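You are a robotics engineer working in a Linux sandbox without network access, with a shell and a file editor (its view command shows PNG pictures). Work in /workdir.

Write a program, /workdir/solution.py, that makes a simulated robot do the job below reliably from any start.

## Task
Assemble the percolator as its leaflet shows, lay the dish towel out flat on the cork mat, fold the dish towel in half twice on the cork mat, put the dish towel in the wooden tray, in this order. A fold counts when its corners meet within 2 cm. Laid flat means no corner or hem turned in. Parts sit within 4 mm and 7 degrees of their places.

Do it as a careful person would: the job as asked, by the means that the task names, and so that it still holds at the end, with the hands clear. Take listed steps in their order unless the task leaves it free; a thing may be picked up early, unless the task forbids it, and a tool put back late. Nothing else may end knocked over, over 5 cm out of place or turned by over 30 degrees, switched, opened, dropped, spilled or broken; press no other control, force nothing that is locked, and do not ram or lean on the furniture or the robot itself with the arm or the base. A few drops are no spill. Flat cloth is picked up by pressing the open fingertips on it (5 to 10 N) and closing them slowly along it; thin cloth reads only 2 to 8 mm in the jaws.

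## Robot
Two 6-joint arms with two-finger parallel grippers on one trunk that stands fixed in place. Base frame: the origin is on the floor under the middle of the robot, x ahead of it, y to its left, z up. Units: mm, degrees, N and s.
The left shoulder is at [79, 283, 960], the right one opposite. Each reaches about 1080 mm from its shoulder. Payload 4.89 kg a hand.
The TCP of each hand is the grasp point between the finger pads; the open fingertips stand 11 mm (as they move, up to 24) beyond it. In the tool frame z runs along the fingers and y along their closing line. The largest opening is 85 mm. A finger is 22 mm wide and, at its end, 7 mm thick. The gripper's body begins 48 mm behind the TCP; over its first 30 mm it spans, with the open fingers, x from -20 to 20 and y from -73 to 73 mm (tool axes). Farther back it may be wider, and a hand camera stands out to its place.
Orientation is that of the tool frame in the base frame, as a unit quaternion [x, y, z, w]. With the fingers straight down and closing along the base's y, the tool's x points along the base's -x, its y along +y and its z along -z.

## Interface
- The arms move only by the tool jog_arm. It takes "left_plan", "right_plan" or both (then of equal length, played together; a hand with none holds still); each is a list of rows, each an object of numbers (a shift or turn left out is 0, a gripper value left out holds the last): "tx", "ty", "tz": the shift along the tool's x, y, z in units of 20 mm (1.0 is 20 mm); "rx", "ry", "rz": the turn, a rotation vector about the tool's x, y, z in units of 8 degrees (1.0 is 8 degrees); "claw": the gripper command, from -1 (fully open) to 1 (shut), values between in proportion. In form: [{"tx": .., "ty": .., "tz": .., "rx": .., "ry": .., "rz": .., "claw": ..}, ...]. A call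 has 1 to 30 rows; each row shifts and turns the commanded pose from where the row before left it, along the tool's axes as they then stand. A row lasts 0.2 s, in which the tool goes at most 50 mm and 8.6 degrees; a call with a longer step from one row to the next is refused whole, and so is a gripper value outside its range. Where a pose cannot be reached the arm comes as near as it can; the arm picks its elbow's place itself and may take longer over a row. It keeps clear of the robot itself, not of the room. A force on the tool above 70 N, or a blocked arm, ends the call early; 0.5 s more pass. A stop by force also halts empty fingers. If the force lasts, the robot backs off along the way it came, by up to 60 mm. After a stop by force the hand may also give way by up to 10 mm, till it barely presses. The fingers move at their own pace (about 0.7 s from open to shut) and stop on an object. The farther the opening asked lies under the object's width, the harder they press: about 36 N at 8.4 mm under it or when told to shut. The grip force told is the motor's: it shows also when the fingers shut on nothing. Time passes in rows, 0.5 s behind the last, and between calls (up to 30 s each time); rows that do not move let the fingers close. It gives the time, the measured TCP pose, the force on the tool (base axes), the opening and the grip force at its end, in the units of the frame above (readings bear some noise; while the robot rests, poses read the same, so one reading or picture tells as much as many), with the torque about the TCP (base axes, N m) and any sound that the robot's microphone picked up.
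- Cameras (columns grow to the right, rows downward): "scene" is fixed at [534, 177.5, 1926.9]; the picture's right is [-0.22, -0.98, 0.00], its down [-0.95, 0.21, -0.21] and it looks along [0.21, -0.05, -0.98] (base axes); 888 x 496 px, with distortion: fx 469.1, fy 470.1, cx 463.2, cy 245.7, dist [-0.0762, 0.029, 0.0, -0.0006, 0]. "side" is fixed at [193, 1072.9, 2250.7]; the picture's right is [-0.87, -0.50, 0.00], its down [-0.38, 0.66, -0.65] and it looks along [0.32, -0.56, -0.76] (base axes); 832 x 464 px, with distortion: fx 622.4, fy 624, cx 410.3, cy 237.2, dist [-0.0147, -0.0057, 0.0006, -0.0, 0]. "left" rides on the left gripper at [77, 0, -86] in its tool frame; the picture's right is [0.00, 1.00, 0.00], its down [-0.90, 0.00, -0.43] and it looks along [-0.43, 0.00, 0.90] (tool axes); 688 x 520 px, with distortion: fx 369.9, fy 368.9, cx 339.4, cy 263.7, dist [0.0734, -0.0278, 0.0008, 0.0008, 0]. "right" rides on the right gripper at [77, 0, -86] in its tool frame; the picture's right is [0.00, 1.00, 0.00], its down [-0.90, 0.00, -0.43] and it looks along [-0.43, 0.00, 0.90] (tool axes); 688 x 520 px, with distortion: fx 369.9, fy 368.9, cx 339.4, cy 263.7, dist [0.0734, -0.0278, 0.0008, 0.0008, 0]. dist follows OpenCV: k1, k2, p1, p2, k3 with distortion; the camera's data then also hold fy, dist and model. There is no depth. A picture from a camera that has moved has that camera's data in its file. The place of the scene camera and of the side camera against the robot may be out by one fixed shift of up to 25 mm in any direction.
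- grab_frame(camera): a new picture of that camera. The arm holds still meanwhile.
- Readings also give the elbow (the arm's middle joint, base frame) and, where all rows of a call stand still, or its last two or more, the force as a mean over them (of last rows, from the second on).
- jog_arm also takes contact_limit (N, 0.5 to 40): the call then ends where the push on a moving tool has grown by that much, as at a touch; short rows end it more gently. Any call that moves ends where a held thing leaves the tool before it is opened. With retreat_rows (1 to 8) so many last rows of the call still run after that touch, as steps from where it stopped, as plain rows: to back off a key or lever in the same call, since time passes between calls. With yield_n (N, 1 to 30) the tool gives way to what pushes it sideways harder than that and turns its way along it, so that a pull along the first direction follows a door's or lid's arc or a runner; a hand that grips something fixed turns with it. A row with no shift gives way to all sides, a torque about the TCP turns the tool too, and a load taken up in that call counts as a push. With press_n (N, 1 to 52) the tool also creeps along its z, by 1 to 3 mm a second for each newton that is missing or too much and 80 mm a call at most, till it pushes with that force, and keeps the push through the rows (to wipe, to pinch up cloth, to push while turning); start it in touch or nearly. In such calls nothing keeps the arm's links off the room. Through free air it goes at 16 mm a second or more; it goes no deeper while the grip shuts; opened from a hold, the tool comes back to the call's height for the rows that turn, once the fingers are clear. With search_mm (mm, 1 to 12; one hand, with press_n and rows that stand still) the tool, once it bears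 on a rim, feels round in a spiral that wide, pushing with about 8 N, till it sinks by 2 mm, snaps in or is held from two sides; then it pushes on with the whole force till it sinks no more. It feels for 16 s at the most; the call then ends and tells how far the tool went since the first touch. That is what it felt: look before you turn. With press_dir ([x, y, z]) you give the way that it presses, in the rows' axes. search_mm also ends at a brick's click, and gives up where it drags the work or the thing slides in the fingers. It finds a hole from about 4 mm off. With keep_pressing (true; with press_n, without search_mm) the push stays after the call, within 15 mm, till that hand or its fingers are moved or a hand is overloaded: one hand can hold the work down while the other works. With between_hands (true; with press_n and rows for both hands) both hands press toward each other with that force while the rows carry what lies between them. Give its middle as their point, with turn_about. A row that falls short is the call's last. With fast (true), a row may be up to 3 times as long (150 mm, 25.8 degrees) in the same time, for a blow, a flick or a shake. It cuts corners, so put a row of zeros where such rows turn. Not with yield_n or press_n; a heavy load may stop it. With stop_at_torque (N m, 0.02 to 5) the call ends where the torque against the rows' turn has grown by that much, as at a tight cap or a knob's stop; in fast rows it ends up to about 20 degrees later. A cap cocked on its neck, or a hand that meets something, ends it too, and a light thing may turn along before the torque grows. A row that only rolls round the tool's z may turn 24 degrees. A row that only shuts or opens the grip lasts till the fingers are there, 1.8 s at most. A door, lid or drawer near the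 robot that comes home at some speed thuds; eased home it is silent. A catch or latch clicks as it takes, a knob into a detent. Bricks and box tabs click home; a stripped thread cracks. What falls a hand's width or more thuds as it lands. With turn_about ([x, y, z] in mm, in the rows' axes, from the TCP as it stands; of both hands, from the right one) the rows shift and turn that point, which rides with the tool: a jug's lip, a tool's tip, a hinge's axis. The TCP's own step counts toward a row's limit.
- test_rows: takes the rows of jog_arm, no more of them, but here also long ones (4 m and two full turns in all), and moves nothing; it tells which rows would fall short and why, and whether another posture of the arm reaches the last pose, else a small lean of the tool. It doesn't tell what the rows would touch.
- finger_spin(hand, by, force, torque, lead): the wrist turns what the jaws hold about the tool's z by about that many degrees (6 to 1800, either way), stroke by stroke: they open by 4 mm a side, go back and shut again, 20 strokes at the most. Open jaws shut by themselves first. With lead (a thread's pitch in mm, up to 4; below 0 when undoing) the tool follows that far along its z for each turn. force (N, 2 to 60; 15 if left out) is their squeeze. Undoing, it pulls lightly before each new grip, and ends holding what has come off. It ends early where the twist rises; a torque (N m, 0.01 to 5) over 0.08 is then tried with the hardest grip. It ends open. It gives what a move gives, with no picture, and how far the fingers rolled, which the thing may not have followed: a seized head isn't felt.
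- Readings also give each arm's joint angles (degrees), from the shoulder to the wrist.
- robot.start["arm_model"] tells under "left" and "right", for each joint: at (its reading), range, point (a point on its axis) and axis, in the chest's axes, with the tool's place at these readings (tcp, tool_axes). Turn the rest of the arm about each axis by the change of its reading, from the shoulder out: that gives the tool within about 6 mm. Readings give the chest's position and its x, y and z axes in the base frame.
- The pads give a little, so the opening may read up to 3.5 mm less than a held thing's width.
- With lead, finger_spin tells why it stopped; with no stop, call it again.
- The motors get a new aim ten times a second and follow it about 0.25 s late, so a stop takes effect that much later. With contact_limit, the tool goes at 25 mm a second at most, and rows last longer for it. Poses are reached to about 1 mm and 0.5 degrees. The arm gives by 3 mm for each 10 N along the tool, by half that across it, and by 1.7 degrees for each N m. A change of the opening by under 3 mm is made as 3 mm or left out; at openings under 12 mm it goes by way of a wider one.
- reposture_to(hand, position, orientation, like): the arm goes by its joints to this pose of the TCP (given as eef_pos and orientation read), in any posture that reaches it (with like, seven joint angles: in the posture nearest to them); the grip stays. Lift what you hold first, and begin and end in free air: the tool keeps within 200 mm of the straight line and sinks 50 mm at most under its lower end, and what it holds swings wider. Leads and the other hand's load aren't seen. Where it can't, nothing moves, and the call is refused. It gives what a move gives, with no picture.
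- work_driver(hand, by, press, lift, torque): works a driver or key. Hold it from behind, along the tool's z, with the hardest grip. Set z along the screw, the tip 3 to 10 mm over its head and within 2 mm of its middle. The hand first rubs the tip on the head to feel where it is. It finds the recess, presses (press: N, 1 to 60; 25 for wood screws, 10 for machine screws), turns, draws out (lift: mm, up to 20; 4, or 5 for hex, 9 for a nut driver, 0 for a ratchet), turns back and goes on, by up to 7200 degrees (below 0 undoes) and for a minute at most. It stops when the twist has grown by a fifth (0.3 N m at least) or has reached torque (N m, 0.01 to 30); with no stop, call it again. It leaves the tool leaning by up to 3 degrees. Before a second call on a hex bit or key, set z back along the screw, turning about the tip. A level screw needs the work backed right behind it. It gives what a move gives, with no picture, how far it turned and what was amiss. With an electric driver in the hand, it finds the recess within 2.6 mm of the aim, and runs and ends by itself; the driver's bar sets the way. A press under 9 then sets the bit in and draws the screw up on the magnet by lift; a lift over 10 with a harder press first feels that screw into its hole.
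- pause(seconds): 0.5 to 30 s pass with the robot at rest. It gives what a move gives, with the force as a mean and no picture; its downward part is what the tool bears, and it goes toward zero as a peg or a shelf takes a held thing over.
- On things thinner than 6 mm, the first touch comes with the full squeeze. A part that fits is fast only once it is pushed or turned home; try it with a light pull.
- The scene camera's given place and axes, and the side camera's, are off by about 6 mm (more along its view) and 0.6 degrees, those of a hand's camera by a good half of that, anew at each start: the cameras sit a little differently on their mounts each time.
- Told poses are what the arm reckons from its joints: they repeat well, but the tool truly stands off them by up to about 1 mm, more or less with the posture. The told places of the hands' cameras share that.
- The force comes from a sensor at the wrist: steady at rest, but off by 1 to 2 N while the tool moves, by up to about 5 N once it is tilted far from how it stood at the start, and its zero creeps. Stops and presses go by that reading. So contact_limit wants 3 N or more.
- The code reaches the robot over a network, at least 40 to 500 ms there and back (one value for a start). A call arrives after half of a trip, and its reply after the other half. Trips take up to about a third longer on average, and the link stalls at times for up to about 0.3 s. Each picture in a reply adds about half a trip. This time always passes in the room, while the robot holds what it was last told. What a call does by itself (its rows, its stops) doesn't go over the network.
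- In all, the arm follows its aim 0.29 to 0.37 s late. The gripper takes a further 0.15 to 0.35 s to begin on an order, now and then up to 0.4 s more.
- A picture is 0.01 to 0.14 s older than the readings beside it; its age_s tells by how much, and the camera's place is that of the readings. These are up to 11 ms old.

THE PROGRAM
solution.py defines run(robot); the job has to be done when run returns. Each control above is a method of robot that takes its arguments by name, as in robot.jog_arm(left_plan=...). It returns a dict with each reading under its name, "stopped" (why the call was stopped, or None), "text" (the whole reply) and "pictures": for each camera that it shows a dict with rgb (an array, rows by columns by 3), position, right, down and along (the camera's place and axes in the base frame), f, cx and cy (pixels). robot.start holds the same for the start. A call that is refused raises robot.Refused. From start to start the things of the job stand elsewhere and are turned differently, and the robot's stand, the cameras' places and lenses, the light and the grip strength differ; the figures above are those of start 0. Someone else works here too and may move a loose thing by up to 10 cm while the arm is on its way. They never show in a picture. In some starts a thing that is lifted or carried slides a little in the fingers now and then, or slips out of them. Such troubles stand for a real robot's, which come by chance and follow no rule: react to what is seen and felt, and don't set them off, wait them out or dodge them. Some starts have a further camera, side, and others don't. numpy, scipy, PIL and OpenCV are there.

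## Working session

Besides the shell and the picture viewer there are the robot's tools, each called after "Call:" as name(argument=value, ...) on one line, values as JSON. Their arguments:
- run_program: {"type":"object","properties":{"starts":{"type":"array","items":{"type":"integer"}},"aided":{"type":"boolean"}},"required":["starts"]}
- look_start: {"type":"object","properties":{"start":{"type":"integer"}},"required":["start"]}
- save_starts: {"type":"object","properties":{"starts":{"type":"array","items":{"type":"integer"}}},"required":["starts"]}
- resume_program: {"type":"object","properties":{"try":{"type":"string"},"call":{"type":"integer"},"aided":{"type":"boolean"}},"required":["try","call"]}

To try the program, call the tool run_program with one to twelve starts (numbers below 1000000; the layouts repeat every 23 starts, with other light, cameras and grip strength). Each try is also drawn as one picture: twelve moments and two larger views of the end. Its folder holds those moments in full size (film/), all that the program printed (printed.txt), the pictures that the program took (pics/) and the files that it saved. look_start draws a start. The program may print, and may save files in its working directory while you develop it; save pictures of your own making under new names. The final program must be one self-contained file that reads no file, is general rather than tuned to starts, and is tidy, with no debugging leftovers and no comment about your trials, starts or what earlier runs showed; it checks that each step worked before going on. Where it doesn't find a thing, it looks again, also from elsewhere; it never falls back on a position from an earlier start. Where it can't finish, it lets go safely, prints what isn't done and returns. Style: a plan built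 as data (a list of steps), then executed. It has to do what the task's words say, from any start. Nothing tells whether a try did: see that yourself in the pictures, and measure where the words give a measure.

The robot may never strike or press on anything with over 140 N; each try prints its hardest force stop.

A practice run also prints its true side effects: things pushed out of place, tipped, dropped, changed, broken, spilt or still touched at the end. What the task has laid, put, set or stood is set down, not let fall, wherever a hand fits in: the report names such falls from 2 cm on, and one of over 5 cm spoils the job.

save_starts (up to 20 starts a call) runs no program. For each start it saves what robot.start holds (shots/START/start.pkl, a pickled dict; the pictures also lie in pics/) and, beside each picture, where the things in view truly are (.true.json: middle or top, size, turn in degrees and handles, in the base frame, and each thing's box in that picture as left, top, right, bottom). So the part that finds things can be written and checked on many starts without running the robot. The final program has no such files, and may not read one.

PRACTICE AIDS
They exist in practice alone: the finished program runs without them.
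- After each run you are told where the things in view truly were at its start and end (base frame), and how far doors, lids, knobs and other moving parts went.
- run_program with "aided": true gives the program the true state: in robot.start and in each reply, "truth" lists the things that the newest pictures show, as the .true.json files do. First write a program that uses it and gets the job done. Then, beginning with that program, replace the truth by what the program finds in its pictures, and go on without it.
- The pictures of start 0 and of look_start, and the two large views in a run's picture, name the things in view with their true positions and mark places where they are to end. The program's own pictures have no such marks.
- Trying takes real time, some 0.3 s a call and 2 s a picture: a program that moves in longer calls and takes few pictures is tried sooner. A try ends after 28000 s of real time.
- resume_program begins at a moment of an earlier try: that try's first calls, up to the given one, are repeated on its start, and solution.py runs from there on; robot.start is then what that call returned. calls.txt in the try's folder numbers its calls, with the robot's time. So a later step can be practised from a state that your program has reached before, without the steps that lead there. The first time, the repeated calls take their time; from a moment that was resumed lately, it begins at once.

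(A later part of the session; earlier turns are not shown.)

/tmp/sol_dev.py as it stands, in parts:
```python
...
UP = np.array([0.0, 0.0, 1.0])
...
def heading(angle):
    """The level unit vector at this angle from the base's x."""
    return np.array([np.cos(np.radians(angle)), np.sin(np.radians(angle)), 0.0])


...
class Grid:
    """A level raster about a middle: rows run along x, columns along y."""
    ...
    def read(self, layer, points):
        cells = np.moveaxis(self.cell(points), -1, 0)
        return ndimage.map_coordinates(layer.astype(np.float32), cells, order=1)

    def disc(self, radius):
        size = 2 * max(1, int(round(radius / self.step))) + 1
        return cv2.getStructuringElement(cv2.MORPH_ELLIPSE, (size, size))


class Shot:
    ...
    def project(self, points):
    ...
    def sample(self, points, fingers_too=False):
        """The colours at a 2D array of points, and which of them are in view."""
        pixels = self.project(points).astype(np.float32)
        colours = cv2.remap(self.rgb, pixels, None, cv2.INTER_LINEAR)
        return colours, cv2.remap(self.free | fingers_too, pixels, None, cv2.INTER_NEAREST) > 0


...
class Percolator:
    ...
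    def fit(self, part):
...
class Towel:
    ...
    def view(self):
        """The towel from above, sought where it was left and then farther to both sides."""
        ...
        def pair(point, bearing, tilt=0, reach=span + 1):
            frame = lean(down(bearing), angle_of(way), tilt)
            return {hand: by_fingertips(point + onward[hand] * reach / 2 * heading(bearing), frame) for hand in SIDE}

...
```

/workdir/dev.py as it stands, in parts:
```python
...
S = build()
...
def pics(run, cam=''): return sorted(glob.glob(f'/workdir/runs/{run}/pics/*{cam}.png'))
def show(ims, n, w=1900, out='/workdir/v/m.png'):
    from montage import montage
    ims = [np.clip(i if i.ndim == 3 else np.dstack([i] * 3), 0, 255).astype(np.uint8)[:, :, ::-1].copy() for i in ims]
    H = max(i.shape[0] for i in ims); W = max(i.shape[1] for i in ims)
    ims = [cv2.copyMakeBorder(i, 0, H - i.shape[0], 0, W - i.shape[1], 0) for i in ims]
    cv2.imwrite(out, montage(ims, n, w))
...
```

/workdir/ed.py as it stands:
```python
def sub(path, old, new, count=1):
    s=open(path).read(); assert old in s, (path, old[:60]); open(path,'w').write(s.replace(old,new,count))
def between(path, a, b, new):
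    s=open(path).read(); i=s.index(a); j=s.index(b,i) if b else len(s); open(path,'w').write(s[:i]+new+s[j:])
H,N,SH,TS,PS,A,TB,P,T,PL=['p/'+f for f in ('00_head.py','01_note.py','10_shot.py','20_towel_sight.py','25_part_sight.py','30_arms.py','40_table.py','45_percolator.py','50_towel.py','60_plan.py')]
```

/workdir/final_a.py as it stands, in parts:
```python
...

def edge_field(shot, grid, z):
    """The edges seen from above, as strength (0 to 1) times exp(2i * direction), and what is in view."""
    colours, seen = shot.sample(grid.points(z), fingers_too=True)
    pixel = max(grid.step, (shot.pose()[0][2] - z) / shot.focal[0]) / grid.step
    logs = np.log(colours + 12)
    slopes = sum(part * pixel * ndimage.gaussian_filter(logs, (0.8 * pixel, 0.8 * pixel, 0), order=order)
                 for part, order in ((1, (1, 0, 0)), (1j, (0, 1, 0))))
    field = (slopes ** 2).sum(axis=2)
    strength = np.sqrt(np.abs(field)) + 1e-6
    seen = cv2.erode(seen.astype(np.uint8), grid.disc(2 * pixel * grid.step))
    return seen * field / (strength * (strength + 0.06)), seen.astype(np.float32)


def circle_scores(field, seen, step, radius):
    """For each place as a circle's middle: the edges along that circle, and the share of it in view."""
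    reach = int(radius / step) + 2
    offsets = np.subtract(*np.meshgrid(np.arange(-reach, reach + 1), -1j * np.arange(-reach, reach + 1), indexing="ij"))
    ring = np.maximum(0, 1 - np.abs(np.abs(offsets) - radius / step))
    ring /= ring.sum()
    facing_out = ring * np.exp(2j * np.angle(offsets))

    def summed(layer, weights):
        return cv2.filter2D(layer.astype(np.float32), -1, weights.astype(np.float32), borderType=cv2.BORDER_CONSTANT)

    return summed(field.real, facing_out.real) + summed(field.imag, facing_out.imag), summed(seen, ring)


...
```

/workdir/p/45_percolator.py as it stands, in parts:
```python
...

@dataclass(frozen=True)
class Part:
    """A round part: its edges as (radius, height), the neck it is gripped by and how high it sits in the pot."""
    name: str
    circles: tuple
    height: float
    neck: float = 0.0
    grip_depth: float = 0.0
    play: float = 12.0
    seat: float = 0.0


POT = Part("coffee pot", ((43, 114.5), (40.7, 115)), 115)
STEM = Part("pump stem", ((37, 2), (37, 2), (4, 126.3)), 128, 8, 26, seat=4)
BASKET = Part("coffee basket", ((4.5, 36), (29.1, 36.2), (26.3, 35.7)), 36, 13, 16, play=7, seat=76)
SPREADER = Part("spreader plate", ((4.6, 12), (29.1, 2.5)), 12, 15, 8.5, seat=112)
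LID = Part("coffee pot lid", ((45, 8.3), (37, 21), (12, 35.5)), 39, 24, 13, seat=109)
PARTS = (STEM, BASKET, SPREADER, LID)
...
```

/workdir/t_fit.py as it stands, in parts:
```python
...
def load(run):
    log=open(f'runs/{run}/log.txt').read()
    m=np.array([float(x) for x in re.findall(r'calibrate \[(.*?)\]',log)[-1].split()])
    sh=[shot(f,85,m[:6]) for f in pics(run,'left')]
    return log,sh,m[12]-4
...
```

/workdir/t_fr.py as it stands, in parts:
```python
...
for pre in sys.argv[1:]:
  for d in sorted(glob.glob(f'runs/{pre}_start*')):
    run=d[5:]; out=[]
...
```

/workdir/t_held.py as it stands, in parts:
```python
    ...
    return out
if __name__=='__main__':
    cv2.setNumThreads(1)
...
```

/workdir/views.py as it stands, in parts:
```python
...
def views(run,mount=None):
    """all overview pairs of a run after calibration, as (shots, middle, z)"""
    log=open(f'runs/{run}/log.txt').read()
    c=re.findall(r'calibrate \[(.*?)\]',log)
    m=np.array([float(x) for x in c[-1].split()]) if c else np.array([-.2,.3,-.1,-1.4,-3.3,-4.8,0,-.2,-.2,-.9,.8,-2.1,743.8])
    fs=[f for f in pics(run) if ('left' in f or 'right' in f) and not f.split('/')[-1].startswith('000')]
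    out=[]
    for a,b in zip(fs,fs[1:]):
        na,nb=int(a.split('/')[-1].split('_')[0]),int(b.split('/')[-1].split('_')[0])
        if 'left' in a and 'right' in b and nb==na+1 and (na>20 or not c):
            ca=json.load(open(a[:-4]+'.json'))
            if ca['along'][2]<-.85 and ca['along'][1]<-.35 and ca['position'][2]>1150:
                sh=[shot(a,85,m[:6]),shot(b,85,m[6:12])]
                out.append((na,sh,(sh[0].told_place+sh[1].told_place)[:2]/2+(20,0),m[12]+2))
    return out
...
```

```bash
cd /workdir && cat > p/27_askew.py <<'EOF'


# ---------------------------------------------------------------- seeing a part that has fallen askew

def outline_of(circles, walls, count):
    """Points along a round part's edges and their tangents, in axes whose x lies across the line of sight."""
    rows = [(radius * heading(angle) + height * UP, heading(angle + 90))
            for radius, height in circles for angle in np.linspace(0, 360, count, endpoint=False)]
    rows += [(np.array([side * radius, 0, height]), UP)
             for radius, low, high in walls for side in (1, -1) for height in np.linspace(low, high, count)]
    return np.array(rows).transpose(1, 0, 2)


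def axes_of(leans):
    """The unit axes for leans (degrees from upright, as level vectors toward where the top has gone)."""
    tilts = np.radians(np.linalg.norm(leans, axis=-1, keepdims=True))
    return np.concatenate([np.radians(leans) * np.sinc(tilts / np.pi), np.cos(tilts)], axis=-1)


class PoseFinder:
    """Rates poses of a round part, given as rows of foot and lean, by the edges in some pictures."""

    def __init__(self, shots, part):
        self.shots, self.part = shots, part
        self.fields = [edges_in(shot.rgb, 1.0) * (shot.free > 0) for shot in shots]

    def rate(self, poses, outline, fields):
        feet, axes, total = poses[:, :3], axes_of(poses[:, 3:]), 0
        for shot, field in zip(self.shots, fields):
            across = np.cross(axes, feet - shot.pose()[0])
            across /= np.linalg.norm(across, axis=1, keepdims=True)
            points, tangents = outline[:, None] @ np.stack([across, np.cross(axes, across), axes], axis=1)
            pixels, onward = (shot.project(feet[:, None] + points + step * tangents) for step in (0, 1))
            found = cv2.remap(field, pixels.astype(np.float32), None, cv2.INTER_LINEAR) @ (1, 1j)
            total += (found * np.exp(-2j * np.angle((onward - pixels) @ (1, -1j)))).real.mean(axis=1)
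        return total / len(self.shots)

    def blurred(self, blur):
        return [cv2.GaussianBlur(np.dstack([field.real, field.imag]), (0, 0), blur) for field in self.fields]

    def refine(self, pose, floor):
        """The best score near a pose, and the pose that has it."""
        outline, chance = outline_of(self.part.circles, self.part.walls, 20), np.random.default_rng(0)
        for spread, blur in ((4, 2.5), (3, 2), (2, 1.5), (1.2, 1), (0.7, 0.6), (0.4, 0.3)):
            poses = pose + spread * chance.normal(size=(900, 5)) * (0.7, 0.7, 0.7, 2, 2)
            poses = np.vstack([pose, poses[poses[:, 2] > self.resting(poses[:, 3:], floor) - 3]])
            scores = self.rate(poses, outline, self.blurred(blur))
            pose = poses[np.argmax(scores)]
        return float(scores.max()), pose

    def resting(self, leans, floor):
        """The height of the foot when the part touches the floor."""
        axes = axes_of(leans)
        return floor + np.max([radius * np.hypot(axes[..., 0], axes[..., 1]) - height * axes[..., 2]
                               for radius, height in ((self.part.radius, 0), *self.part.circles)], axis=0)

    def search(self, grid, floor):
        """The best score over a grid of places, for a part that leans or lies, and the pose that has it."""
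        tilts = (8, 22, 36, *self.part.lying)
        leans = [tilt * heading(bearing)[:2] for tilt in tilts
                 for bearing in np.linspace(0, 360, min(tilt // 2, 24), endpoint=False)]
        outline, fields, found = outline_of([max(self.part.circles)], (), 16), self.blurred(2), []
        for leaning in leans:
            poses = np.dstack([grid.points(self.resting(leaning, floor)), np.broadcast_to(leaning, grid.xy.shape)])
            scores = self.rate(poses.reshape(-1, 5), outline, fields).reshape(grid.shape)
            tops = (scores == ndimage.maximum_filter(scores, 7)) & (scores > 0.5 * scores.max())
            found += zip(scores[tops], poses[tops])
        chosen = []
        for _, pose in sorted(found, key=lambda pair: -pair[0]):
            if len(chosen) < 24 and all(np.abs((pose - other) / (15, 15, 15, 25, 25)).max() > 1 for other in chosen):
                chosen.append(pose)
        self.all = [self.refine(pose, floor) for pose in chosen]
        return max(self.all, key=lambda pair: pair[0])
EOF
python3 - <<'EOF'
from ed import *
between(PS, 'def edge_field(shot, grid, z):', 'def circle_scores', '''def edges_in(colours, pixel):
    """A picture's edges at the scale of pixel, as strength (0 to 1) times exp(2i * direction)."""
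    logs = np.log(colours + 12)
    slopes = sum(part * pixel * ndimage.gaussian_filter(logs, (0.8 * pixel, 0.8 * pixel, 0), order=order)
                 for part, order in ((1, (1, 0, 0)), (1j, (0, 1, 0))))
    field = (slopes ** 2).sum(axis=2)
    strength = np.sqrt(np.abs(field)) + 1e-6
    return field / (strength * (strength + 0.06))


def edge_field(shot, grid, z):
    """The edges as seen from above, and what is in view."""
    colours, seen = shot.sample(grid.points(z), fingers_too=True)
    pixel = max(grid.step, (shot.pose()[0][2] - z) / shot.focal[0]) / grid.step
    seen = cv2.erode(seen.astype(np.uint8), grid.disc(2 * pixel * grid.step))
    return seen * edges_in(colours, pixel), seen.astype(np.float32)


''')
sub(P, '''    seat: float = 0.0
''', '''    seat: float = 0.0
    walls: tuple = ()
    lying: tuple = ()

    @property
    def radius(self):
        return max(self.circles)[0]
''')
sub(P, '128, 8, 26, seat=4)', '128, 8, 26, seat=4, walls=((4, 20, 124),), lying=(105,))')
sub(P, 'play=7, seat=76)', 'play=7, seat=76, walls=((29.1, 2, 34),), lying=(90,))')
EOF
cat > t_ask.py <<'EOF'
from views import *
from multiprocessing import Pool
import time
def cases(pre):
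    C=[]
    for d in sorted(glob.glob(f'runs/{pre}_start*')):
        run=d[5:]; log=open(d+'/log.txt').read()
        m=np.array([float(x) for x in re.findall(r'calibrate \[(.*?)\]',log)[-1].split()])
        my=float(re.findall(r'mat [\d.]+ \[(.*?)\]',log)[-1].split()[1])
        fs=[f for f in pics(run) if 'left' in f]; cams=np.array([json.load(open(f[:-4]+'.json'))['position'] for f in fs])
        L=log.split('\n')
        for i,l in enumerate(L):
            mm=re.match(r'DROP (\D+?) -?\d+ (\{.*)',l)
            if mm and L[i+1].startswith('ASKEW'):
                t=json.loads(mm[2]); cl=[json.loads(x[x.index('['):]) for x in L[i+2:i+7] if x.startswith('CLOSE')]
                if len(cl)<2: continue
                k=int(np.argmin(np.linalg.norm(cams-cl[0],axis=1)))
                if t['centre'][2]>700: C.append((run,mm[1],t,fs[k-2:k],fs[k:k+2],m,my))
    return C
def one(c):
    run,name,t,far,close,m,my=c; part=[p for p in S.PARTS if p.name==name][0]
    t0=time.time(); sh=[shot(f,85,m[:6]) for f in far]; floor=m[12]-4
    F=S.PoseFinder(sh,part); sc,pose=F.search(S.Grid((790,my+420),200,200,4.0),floor)
    cen=lambda p:p[:3]+S.axes_of(p[3:])*part.height/2
    err=lambda p:np.linalg.norm(cen(p)-t['centre'])
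    wrong=max([s for s,p in F.all if err(p)>15],default=0)
    sc2,p2=S.PoseFinder(sh+[shot(f,85,m[:6]) for f in close],part).refine(pose,floor)
    return '%s %-6s tilt %3d | %.2f (wrong %.2f) err %.1f tilt %.0f | %.2f err %.1f tilt %.0f | %.0fs'%(run[9:],name.split()[-1],t['tilt'],sc,wrong,err(pose),np.hypot(*pose[3:]),sc2,err(p2),np.hypot(*p2[3:]),time.time()-t0)
if __name__=='__main__':
    cv2.setNumThreads(1)
    C=[c for c in cases(sys.argv[1]) if c[2]['tilt']>=int(sys.argv[2]) and (len(sys.argv)<4 or sys.argv[3] in c[1])]
    for r in Pool(4).imap(one,sorted(C,key=lambda c:(c[1],c[2]['tilt']))): print(r)
EOF
nproc; OMP_NUM_THREADS=1 OPENBLAS_NUM_THREADS=1 python3 t_ask.py 050 5
```

```text
2
105 basket tilt   5 | 0.87 (wrong 0.52) err 1.8 tilt 5 | 0.84 err 1.3 tilt 5 | 17s
109 basket tilt  14 | 0.80 (wrong 0.50) err 2.3 tilt 7 | 0.77 err 2.3 tilt 6 | 18s
101 basket tilt  43 | 0.63 (wrong 0.46) err 0.8 tilt 43 | 0.65 err 0.6 tilt 43 | 17s
107 basket tilt  90 | 0.45 (wrong 0.45) err 122.6 tilt 29 | 0.37 err 122.5 tilt 14 | 18s
108 basket tilt  90 | 0.59 (wrong 0.59) err 72.2 tilt 4 | 0.43 err 73.3 tilt 1 | 18s
108 lid    tilt   7 | 0.77 (wrong 0.39) err 1.1 tilt 7 | 0.77 err 0.7 tilt 7 | 10s
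105 lid    tilt  10 | 0.81 (wrong 0.56) err 1.1 tilt 9 | 0.81 err 1.7 tilt 8 | 11s
109 lid    tilt  34 | 0.59 (wrong 0.32) err 0.6 tilt 33 | 0.58 err 0.6 tilt 33 | 10s
102 lid    tilt  39 | 0.51 (wrong 0.27) err 3.1 tilt 37 | 0.62 err 1.6 tilt 36 | 9s
100 lid    tilt 180 | 0.54 (wrong 0.50) err 9.2 tilt 6 | 0.50 err 13.0 tilt 13 | 9s
100 stem   tilt   8 | 0.62 (wrong 0.40) err 0.8 tilt 8 | 0.63 err 1.1 tilt 8 | 18s
110 stem   tilt  37 | 0.63 (wrong 0.40) err 1.2 tilt 37 | 0.59 err 1.2 tilt 37 | 18s
101 stem   tilt 105 | 0.43 (wrong 0.40) err 2.9 tilt 105 | 0.48 err 1.2 tilt 105 | 17s
102 stem   tilt 105 | 0.39 (wrong 0.39) err 96.5 tilt 110 | 0.25 err 95.5 tilt 108 | 17s
103 stem   tilt 105 | 0.40 (wrong 0.40) err 148.1 tilt 22 | 0.26 err 148.1 tilt 22 | 18s
105 stem   tilt 105 | 0.49 (wrong 0.39) err 4.6 tilt 103 | 0.49 err 1.4 tilt 103 | 17s
108 stem   tilt 105 | 0.39 (wrong 0.39) err 156.6 tilt 4 | 0.25 err 155.3 tilt 3 | 18s
109 stem   tilt 105 | 0.57 (wrong 0.42) err 2.7 tilt 103 | 0.53 err 1.8 tilt 103 | 17s
102 plate  tilt  10 | 0.91 (wrong 0.48) err 1.3 tilt 10 | 0.91 err 1.3 tilt 10 | 9s
103 plate  tilt  11 | 0.92 (wrong 0.84) err 2.3 tilt 10 | 0.92 err 2.3 tilt 10 | 9s
105 plate  tilt  25 | 0.92 (wrong 0.78) err 0.4 tilt 25 | 0.90 err 0.3 tilt 25 | 9s
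107 plate  tilt  25 | 0.83 (wrong 0.38) err 1.8 tilt 25 | 0.84 err 1.4 tilt 25 | 10s
110 plate  tilt  25 | 0.85 (wrong 0.75) err 1.6 tilt 25 | 0.84 err 0.7 tilt 25 | 9s
101 plate  tilt  28 | 0.86 (wrong 0.86) err 65.1 tilt 2 | 0.80 err 65.3 tilt 5 | 8s
108 plate  tilt 157 | 0.79 (wrong 0.76) err 4.2 tilt 16 | 0.71 err 3.8 tilt 16 | 7s
104 plate  tilt 180 | 0.84 (wrong 0.84) err 87.0 tilt 4 | 0.78 err 87.4 tilt 5 | 7s
```

```bash
cd /workdir && cat > t_ask2.py <<'EOF'
from t_ask import *
ims=[]
for c in cases('050'):
    run,name,t,far,close,m,my=c
    if 85<t['tilt']<110 and run[-3:] in sys.argv[1:]:
        for f in far+close[:1]:
            s=shot(f,85,m[:6]); p=s.project(np.array(t['centre'])).astype(int); im=cv2.copyMakeBorder(s.rgb,200,200,200,200,0)
            ims.append(cv2.resize(im[p[1]+110:p[1]+290,p[0]+110:p[0]+290],(220,220)))
show(ims,6,1320)
EOF
python3 t_ask2.py 102 103 107 108 101
```

```text
(no output)
```

View /workdir/v/m.png

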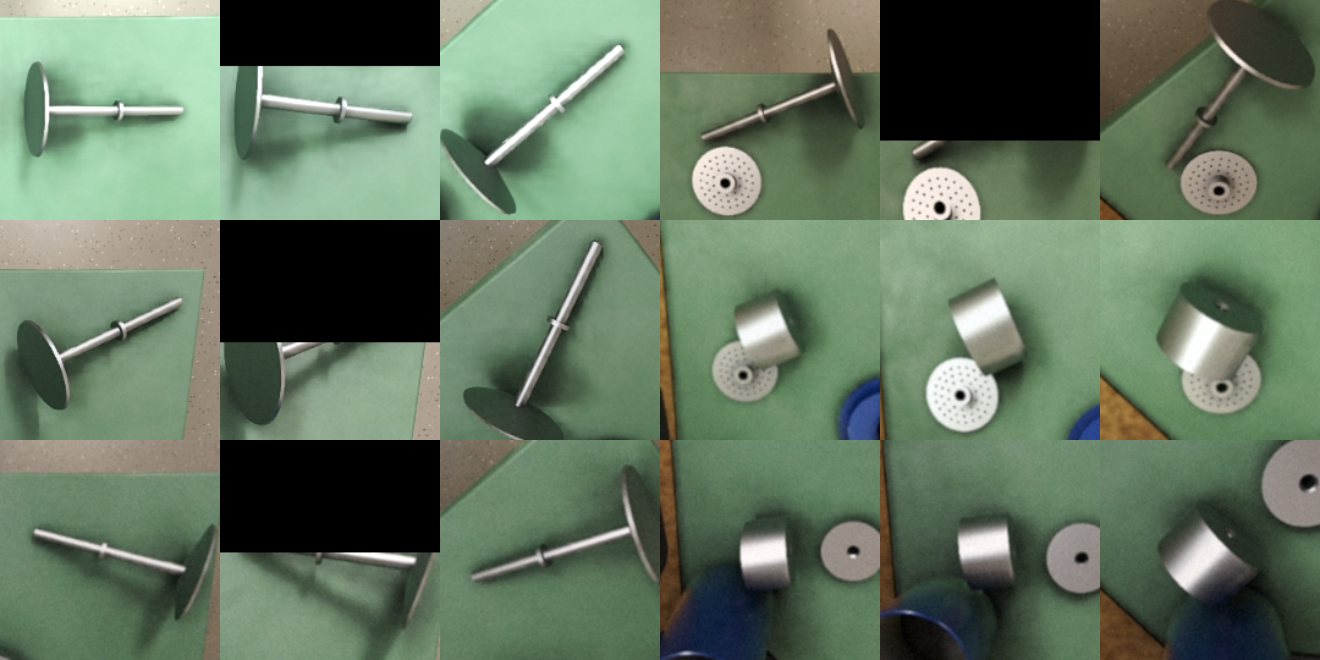

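```bash
cd /workdir && cat > p/27_askew.py <<'EOF'


# ---------------------------------------------------------------- seeing a part that has fallen askew

def outline_of(circles, rods=()):
    """Points on a round part's edges and their tangents, in axes whose x lies across the line of sight."""
    rows = [(radius * heading(angle) + height * UP, heading(angle + 90))
            for radius, height in circles for angle in range(0, 360, 20)]
    rows += [(np.array([side * radius, 0, height]), UP)
             for radius, low, high in rods for side in (1, -1) for height in np.linspace(low, high, 24)]
    return np.array(rows).transpose(1, 0, 2)


def axis_of(leaning):
    """The axis of a part whose top leans toward a level vector, by as many degrees as that is long."""
    tilt = np.radians(np.linalg.norm(leaning, axis=-1, keepdims=True))
    return np.concatenate([np.radians(leaning) * np.sinc(tilt / np.pi), np.cos(tilt)], axis=-1)


class PoseFinder:
    """Finds a round part's pose (its foot and its leaning, five numbers) by the edges in some pictures."""

    def __init__(self, shots, part, floor):
        self.shots, self.part, self.floor = shots, part, floor
        edges = [edges_in(shot.rgb, 1.0) * shot.free for shot in shots]
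        self.fields = [np.dstack([edge.real, edge.imag, shot.free]) for edge, shot in zip(edges, shots)]

    def rate(self, poses, outline, blur):
        feet, axes, edges, share = poses[:, :3], axis_of(poses[:, 3:]), 0, 0
        for shot, field in zip(self.shots, self.fields):
            across = np.cross(axes, feet - shot.pose()[0])
            across /= np.linalg.norm(across, axis=1, keepdims=True)
            points, tangents = outline[:, None] @ np.stack([across, np.cross(axes, across), axes], axis=1)
            pixels, onward = (shot.project(feet[:, None] + points + step * tangents) for step in (0, 1))
            found = cv2.remap(cv2.GaussianBlur(field, (0, 0), blur), pixels.astype(np.float32), None, cv2.INTER_LINEAR)
            twice = 2 * np.arctan2(*np.moveaxis(onward - pixels, -1, 0))
            edges += (found[..., 1] * np.sin(-twice) - found[..., 0] * np.cos(twice)).mean(axis=1)
            share += found[..., 2].mean(axis=1)
        return edges / np.maximum(share, 0.55 * len(self.shots))

    def resting(self, leaning):
        """The height of the foot when the part touches the floor."""
        axis = axis_of(leaning)
        return self.floor + np.max([radius * np.hypot(axis[..., 0], axis[..., 1]) - height * axis[..., 2]
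                                    for radius, height in self.part.circles], axis=0)

    def refine(self, pose):
        """The best score near a pose, and the pose that has it."""
        outline, chance = outline_of(self.part.circles, self.part.rods), np.random.default_rng(0)
        for spread, blur in ((4, 2.5), (3, 2), (2, 1.5), (1.2, 1), (0.7, 0.6), (0.4, 0.3)):
            poses = pose + spread * chance.normal(size=(900, 5)) * (0.7, 0.7, 0.7, 2, 2)
            poses = np.vstack([pose, poses[poses[:, 2] > self.resting(poses[:, 3:]) - 3]])
            scores = self.rate(poses, outline, blur)
            pose = poses[np.argmax(scores)]
        return float(scores.max()), pose

    def guesses(self, grid, tilts):
        """A dozen unlike poses, at about these tilts, that fit the part's widest edge best."""
        outline, found, chosen = outline_of([max(self.part.circles)]), [], []
        for tilt in tilts:
            for bearing in np.linspace(0, 360, min(tilt // 2, 24), endpoint=False):
                leaning = tilt * heading(bearing)[:2]
                poses = np.dstack([grid.points(self.resting(leaning) + 3), np.broadcast_to(leaning, grid.xy.shape)])
                scores = self.rate(poses.reshape(-1, 5), outline, 2).reshape(grid.shape)
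                tops = (scores == ndimage.maximum_filter(scores, 7)) & (scores > 0.5 * scores.max())
                found += zip(scores[tops], poses[tops])
        for _, pose in sorted(found, key=lambda pair: -pair[0]):
            if len(chosen) < 12 and all(np.abs((pose - other) / (15, 15, 15, 25, 25)).max() > 1 for other in chosen):
                chosen.append(pose)
        return chosen

    def search(self, grid):
        """The best score and pose over a grid of places, for a part that leans on something or has toppled."""
        self.all = [self.refine(pose) for tilts in self.part.tilts for pose in self.guesses(grid, tilts)]
        return max(self.all, key=lambda fit: fit[0])
EOF
python3 - <<'EOF'
from ed import *
between(P, '    walls: tuple = ()', '\n\nPOT = ', '''    rods: tuple = ()
    tilts: tuple = (LEANING,)
''')
sub(P, 'walls=((4, 20, 124),), lying=(105,))', 'rods=((4, 10, 124),), tilts=(LEANING, TOPPLED))')
sub(P, ', walls=((29.1, 2, 34),), lying=(90,))', ')')
sub(P, '@dataclass(frozen=True)\nclass Part', 'LEANING, TOPPLED = (8, 22, 36), (105,)\n\n\n@dataclass(frozen=True)\nclass Part')
sub('t_ask.py', 'F=S.PoseFinder(sh,part); sc,pose=F.search(S.Grid((790,my+420),200,200,4.0),floor)', 'F=S.PoseFinder(sh,part,floor); sc,pose=F.search(S.Grid((770,my+420),210,200,4.0))')
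sub('t_ask.py', 'S.axes_of', 'S.axis_of')
sub('t_ask.py', 'for f in close],part).refine(pose,floor)', 'for f in close],part,floor).refine(pose)')
sub('t_ask.py', "if c[2]['tilt']>=int(sys.argv[2]) and", "if 110>c[2]['tilt']>=int(sys.argv[2]) and")
sub('t_ask.py', 'Pool(4)', 'Pool(2)')
EOF
OMP_NUM_THREADS=1 OPENBLAS_NUM_THREADS=1 python3 t_ask.py 050 5; python3 - <<'EOF'
import pickle
s=pickle.load(open('/workdir/shots/0/start.pkl','rb'))
print([j['range'] for j in s['arm_model']['left']['joints']] if 'joints' in s['arm_model']['left'] else s['arm_model']['left'])
EOF
```

```text
105 basket tilt   5 | 0.82 (wrong 0.66) err 5.9 tilt 16 | 0.86 err 1.4 tilt 5 | 4s
109 basket tilt  14 | 0.72 (wrong 0.56) err 6.1 tilt 17 | 0.81 err 1.7 tilt 15 | 4s
101 basket tilt  43 | 0.47 (wrong 0.47) err 27.7 tilt 23 | 0.36 err 25.3 tilt 26 | 4s
107 basket tilt  90 | 0.63 (wrong 0.63) err 64.9 tilt 7 | 0.58 err 63.6 tilt 8 | 4s
108 basket tilt  90 | 0.67 (wrong 0.67) err 80.3 tilt 6 | 0.65 err 81.0 tilt 8 | 4s
108 lid    tilt   7 | 0.76 (wrong 0.40) err 2.1 tilt 7 | 0.76 err 0.6 tilt 7 | 4s
105 lid    tilt  10 | 0.81 (wrong 0.33) err 1.3 tilt 9 | 0.80 err 1.4 tilt 9 | 4s
109 lid    tilt  34 | 0.67 (wrong 0.29) err 1.3 tilt 32 | 0.63 err 0.5 tilt 33 | 4s
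102 lid    tilt  39 | 0.78 (wrong 0.27) err 1.3 tilt 37 | 0.76 err 1.4 tilt 37 | 4s
100 stem   tilt   8 | 0.70 (wrong 0.35) err 2.6 tilt 8 | 0.64 err 1.5 tilt 8 | 8s
110 stem   tilt  37 | 0.64 (wrong 0.38) err 1.2 tilt 37 | 0.59 err 1.2 tilt 37 | 8s
101 stem   tilt 105 | 0.49 (wrong 0.49) err 150.1 tilt 15 | 0.29 err 147.5 tilt 24 | 8s
102 stem   tilt 105 | 0.54 (wrong 0.54) err 209.1 tilt 18 | 0.32 err 208.6 tilt 18 | 8s
103 stem   tilt 105 | 0.41 (wrong 0.41) err 172.3 tilt 13 | 0.25 err 172.4 tilt 14 | 8s
105 stem   tilt 105 | 0.51 (wrong 0.51) err 150.8 tilt 8 | 0.36 err 150.5 tilt 7 | 8s
108 stem   tilt 105 | 0.56 (wrong 0.42) err 9.4 tilt 105 | 0.47 err 4.8 tilt 104 | 8s
109 stem   tilt 105 | 0.61 (wrong 0.46) err 4.2 tilt 103 | 0.55 err 1.6 tilt 103 | 8s
102 plate  tilt  10 | 0.91 (wrong 0.76) err 1.2 tilt 10 | 0.91 err 1.2 tilt 9 | 4s
103 plate  tilt  11 | 0.92 (wrong 0.85) err 2.2 tilt 10 | 0.92 err 2.3 tilt 10 | 4s
105 plate  tilt  25 | 0.92 (wrong 0.84) err 0.7 tilt 24 | 0.90 err 0.4 tilt 24 | 4s
107 plate  tilt  25 | 0.84 (wrong 0.37) err 1.6 tilt 26 | 0.84 err 1.4 tilt 26 | 4s
110 plate  tilt  25 | 0.85 (wrong 0.75) err 1.2 tilt 27 | 0.84 err 0.7 tilt 25 | 4s
101 plate  tilt  28 | 0.85 (wrong 0.85) err 65.1 tilt 2 | 0.80 err 65.5 tilt 5 | 4s
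{'at': [-7.86, 2.86, 0.0, 97.79, 100.66, 90.01, -7.84], 'range': [[-170.0, 170.0], [-95.0, 112.0], [0.0, 0.0], [2.0, 164.0], [-66.0, 273.0], [-170.0, 170.0], [-175.0, 175.0]], 'point': [[60.0, 420.0, 0.0], [78.9, 283.3, 0.0], [78.9, 283.3, 0.0], [82.0, 416.0, 424.5], [463.6, 468.6, 352.0], [481.0, 342.8, 352.0], [580.0, 356.5, 252.0]], 'axis': [[0.0, 0.0, -1.0], [-0.1367, 0.9906, 0.0], [0.0, 0.0, 0.0], [-0.1367, 0.9906, 0.0], [0.1367, -0.9906, 0.0], [0.9906, 0.1367, 0.0], [0.0, -0.0001, 1.0]], 'slides': [False, False, False, False, False, False, False], 'tcp': [580.0, 356.5, 109.9], 'tool_axes': [[-1.0, -0.0004, 0.0], [-0.0004, 1.0, 0.0001], [0.0, 0.0001, -1.0]]}
```

```bash
cd /workdir; ls; wc -l p/*.py final_a.py; cat p/27_askew.py
```

```text
dev.py
dev_run_towel.py
ed.py
final.py
final_a.py
held.pkl
lg.sh
lg2.sh
lg3.py
lr.sh
mk.sh
mock.py
mock2.py
mock3.py
mont_runs.py
montage.py
mp.py
ov.py
p
p_v17
p_v35
p_v37
p_v38
p_v39
p_v40
p_v42
p_v43
pdev.py
pics
pl.sh
queue.txt
runs
shots
show_truth.py
solution.py
src
start0
sumlog.py
t_ask.py
t_ask2.py
t_c3.py
t_c4.py
t_c5.py
t_corner.py
t_cu.py
t_curl.py
t_dbg.py
t_diag.py
t_diag2.py
t_dr.py
t_end.py
t_f2.py
t_fit.py
t_fl.py
t_fl3.py
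t_fl4.py
t_flap.py
t_flap2.py
t_flat.py
t_fr.py
t_h2.py
t_held.py
t_hem.py
t_low.py
t_low2.py
t_off.py
t_off2.py
t_p.py
t_part.py
t_sh.py
t_sp.py
t_st.py
t_st2.py
t_sv.py
t_sw.py
t_tip.py
t_to.py
t_tray.py
t_tray2.py
t_zoom.py
tools.py
tv.py
tv2.py
v
views.py
x
    75 p/00_head.py
    48 p/01_note.py
   244 p/10_shot.py
   230 p/20_towel_sight.py
    46 p/25_part_sight.py
    75 p/27_askew.py
   165 p/30_arms.py
    86 p/40_table.py
   238 p/45_percolator.py
   552 p/50_towel.py
    61 p/60_plan.py
  1642 final_a.py
  3462 total


# ---------------------------------------------------------------- seeing a part that has fallen askew

def outline_of(circles, rods=()):
    """Points on a round part's edges and their tangents, in axes whose x lies across the line of sight."""
    rows = [(radius * heading(angle) + height * UP, heading(angle + 90))
            for radius, height in circles for angle in range(0, 360, 20)]
    rows += [(np.array([side * radius, 0, height]), UP)
             for radius, low, high in rods for side in (1, -1) for height in np.linspace(low, high, 24)]
    return np.array(rows).transpose(1, 0, 2)


def axis_of(leaning):
    """The axis of a part whose top leans toward a level vector, by as many degrees as that is long."""
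    tilt = np.radians(np.linalg.norm(leaning, axis=-1, keepdims=True))
    return np.concatenate([np.radians(leaning) * np.sinc(tilt / np.pi), np.cos(tilt)], axis=-1)


class PoseFinder:
    """Finds a round part's pose (its foot and its leaning, five numbers) by the edges in some pictures."""

    def __init__(self, shots, part, floor):
        self.shots, self.part, self.floor = shots, part, floor
        edges = [edges_in(shot.rgb, 1.0) * shot.free for shot in shots]
        self.fields = [np.dstack([edge.real, edge.imag, shot.free]) for edge, shot in zip(edges, shots)]

    def rate(self, poses, outline, blur):
        feet, axes, edges, share = poses[:, :3], axis_of(poses[:, 3:]), 0, 0
        for shot, field in zip(self.shots, self.fields):
            across = np.cross(axes, feet - shot.pose()[0])
            across /= np.linalg.norm(across, axis=1, keepdims=True)
            points, tangents = outline[:, None] @ np.stack([across, np.cross(axes, across), axes], axis=1)
            pixels, onward = (shot.project(feet[:, None] + points + step * tangents) for step in (0, 1))
            found = cv2.remap(cv2.GaussianBlur(field, (0, 0), blur), pixels.astype(np.float32), None, cv2.INTER_LINEAR)
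            twice = 2 * np.arctan2(*np.moveaxis(onward - pixels, -1, 0))
            edges += (found[..., 1] * np.sin(-twice) - found[..., 0] * np.cos(twice)).mean(axis=1)
            share += found[..., 2].mean(axis=1)
        return edges / np.maximum(share, 0.55 * len(self.shots))

    def resting(self, leaning):
        """The height of the foot when the part touches the floor."""
        axis = axis_of(leaning)
        return self.floor + np.max([radius * np.hypot(axis[..., 0], axis[..., 1]) - height * axis[..., 2]
                                    for radius, height in self.part.circles], axis=0)

    def refine(self, pose):
        """The best score near a pose, and the pose that has it."""
        outline, chance = outline_of(self.part.circles, self.part.rods), np.random.default_rng(0)
        for spread, blur in ((4, 2.5), (3, 2), (2, 1.5), (1.2, 1), (0.7, 0.6), (0.4, 0.3)):
            poses = pose + spread * chance.normal(size=(900, 5)) * (0.7, 0.7, 0.7, 2, 2)
            poses = np.vstack([pose, poses[poses[:, 2] > self.resting(poses[:, 3:]) - 3]])
            scores = self.rate(poses, outline, blur)
            pose = poses[np.argmax(scores)]
        return float(scores.max()), pose

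    def guesses(self, grid, tilts):
        """A dozen unlike poses, at about these tilts, that fit the part's widest edge best."""
        outline, found, chosen = outline_of([max(self.part.circles)]), [], []
        for tilt in tilts:
            for bearing in np.linspace(0, 360, min(tilt // 2, 24), endpoint=False):
                leaning = tilt * heading(bearing)[:2]
                poses = np.dstack([grid.points(self.resting(leaning) + 3), np.broadcast_to(leaning, grid.xy.shape)])
                scores = self.rate(poses.reshape(-1, 5), outline, 2).reshape(grid.shape)
                tops = (scores == ndimage.maximum_filter(scores, 7)) & (scores > 0.5 * scores.max())
                found += zip(scores[tops], poses[tops])
        for _, pose in sorted(found, key=lambda pair: -pair[0]):
            if len(chosen) < 12 and all(np.abs((pose - other) / (15, 15, 15, 25, 25)).max() > 1 for other in chosen):
                chosen.append(pose)
        return chosen

    def search(self, grid):
        """The best score and pose over a grid of places, for a part that leans on something or has toppled."""
        self.all = [self.refine(pose) for tilts in self.part.tilts for pose in self.guesses(grid, tilts)]
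        return max(self.all, key=lambda fit: fit[0])
```

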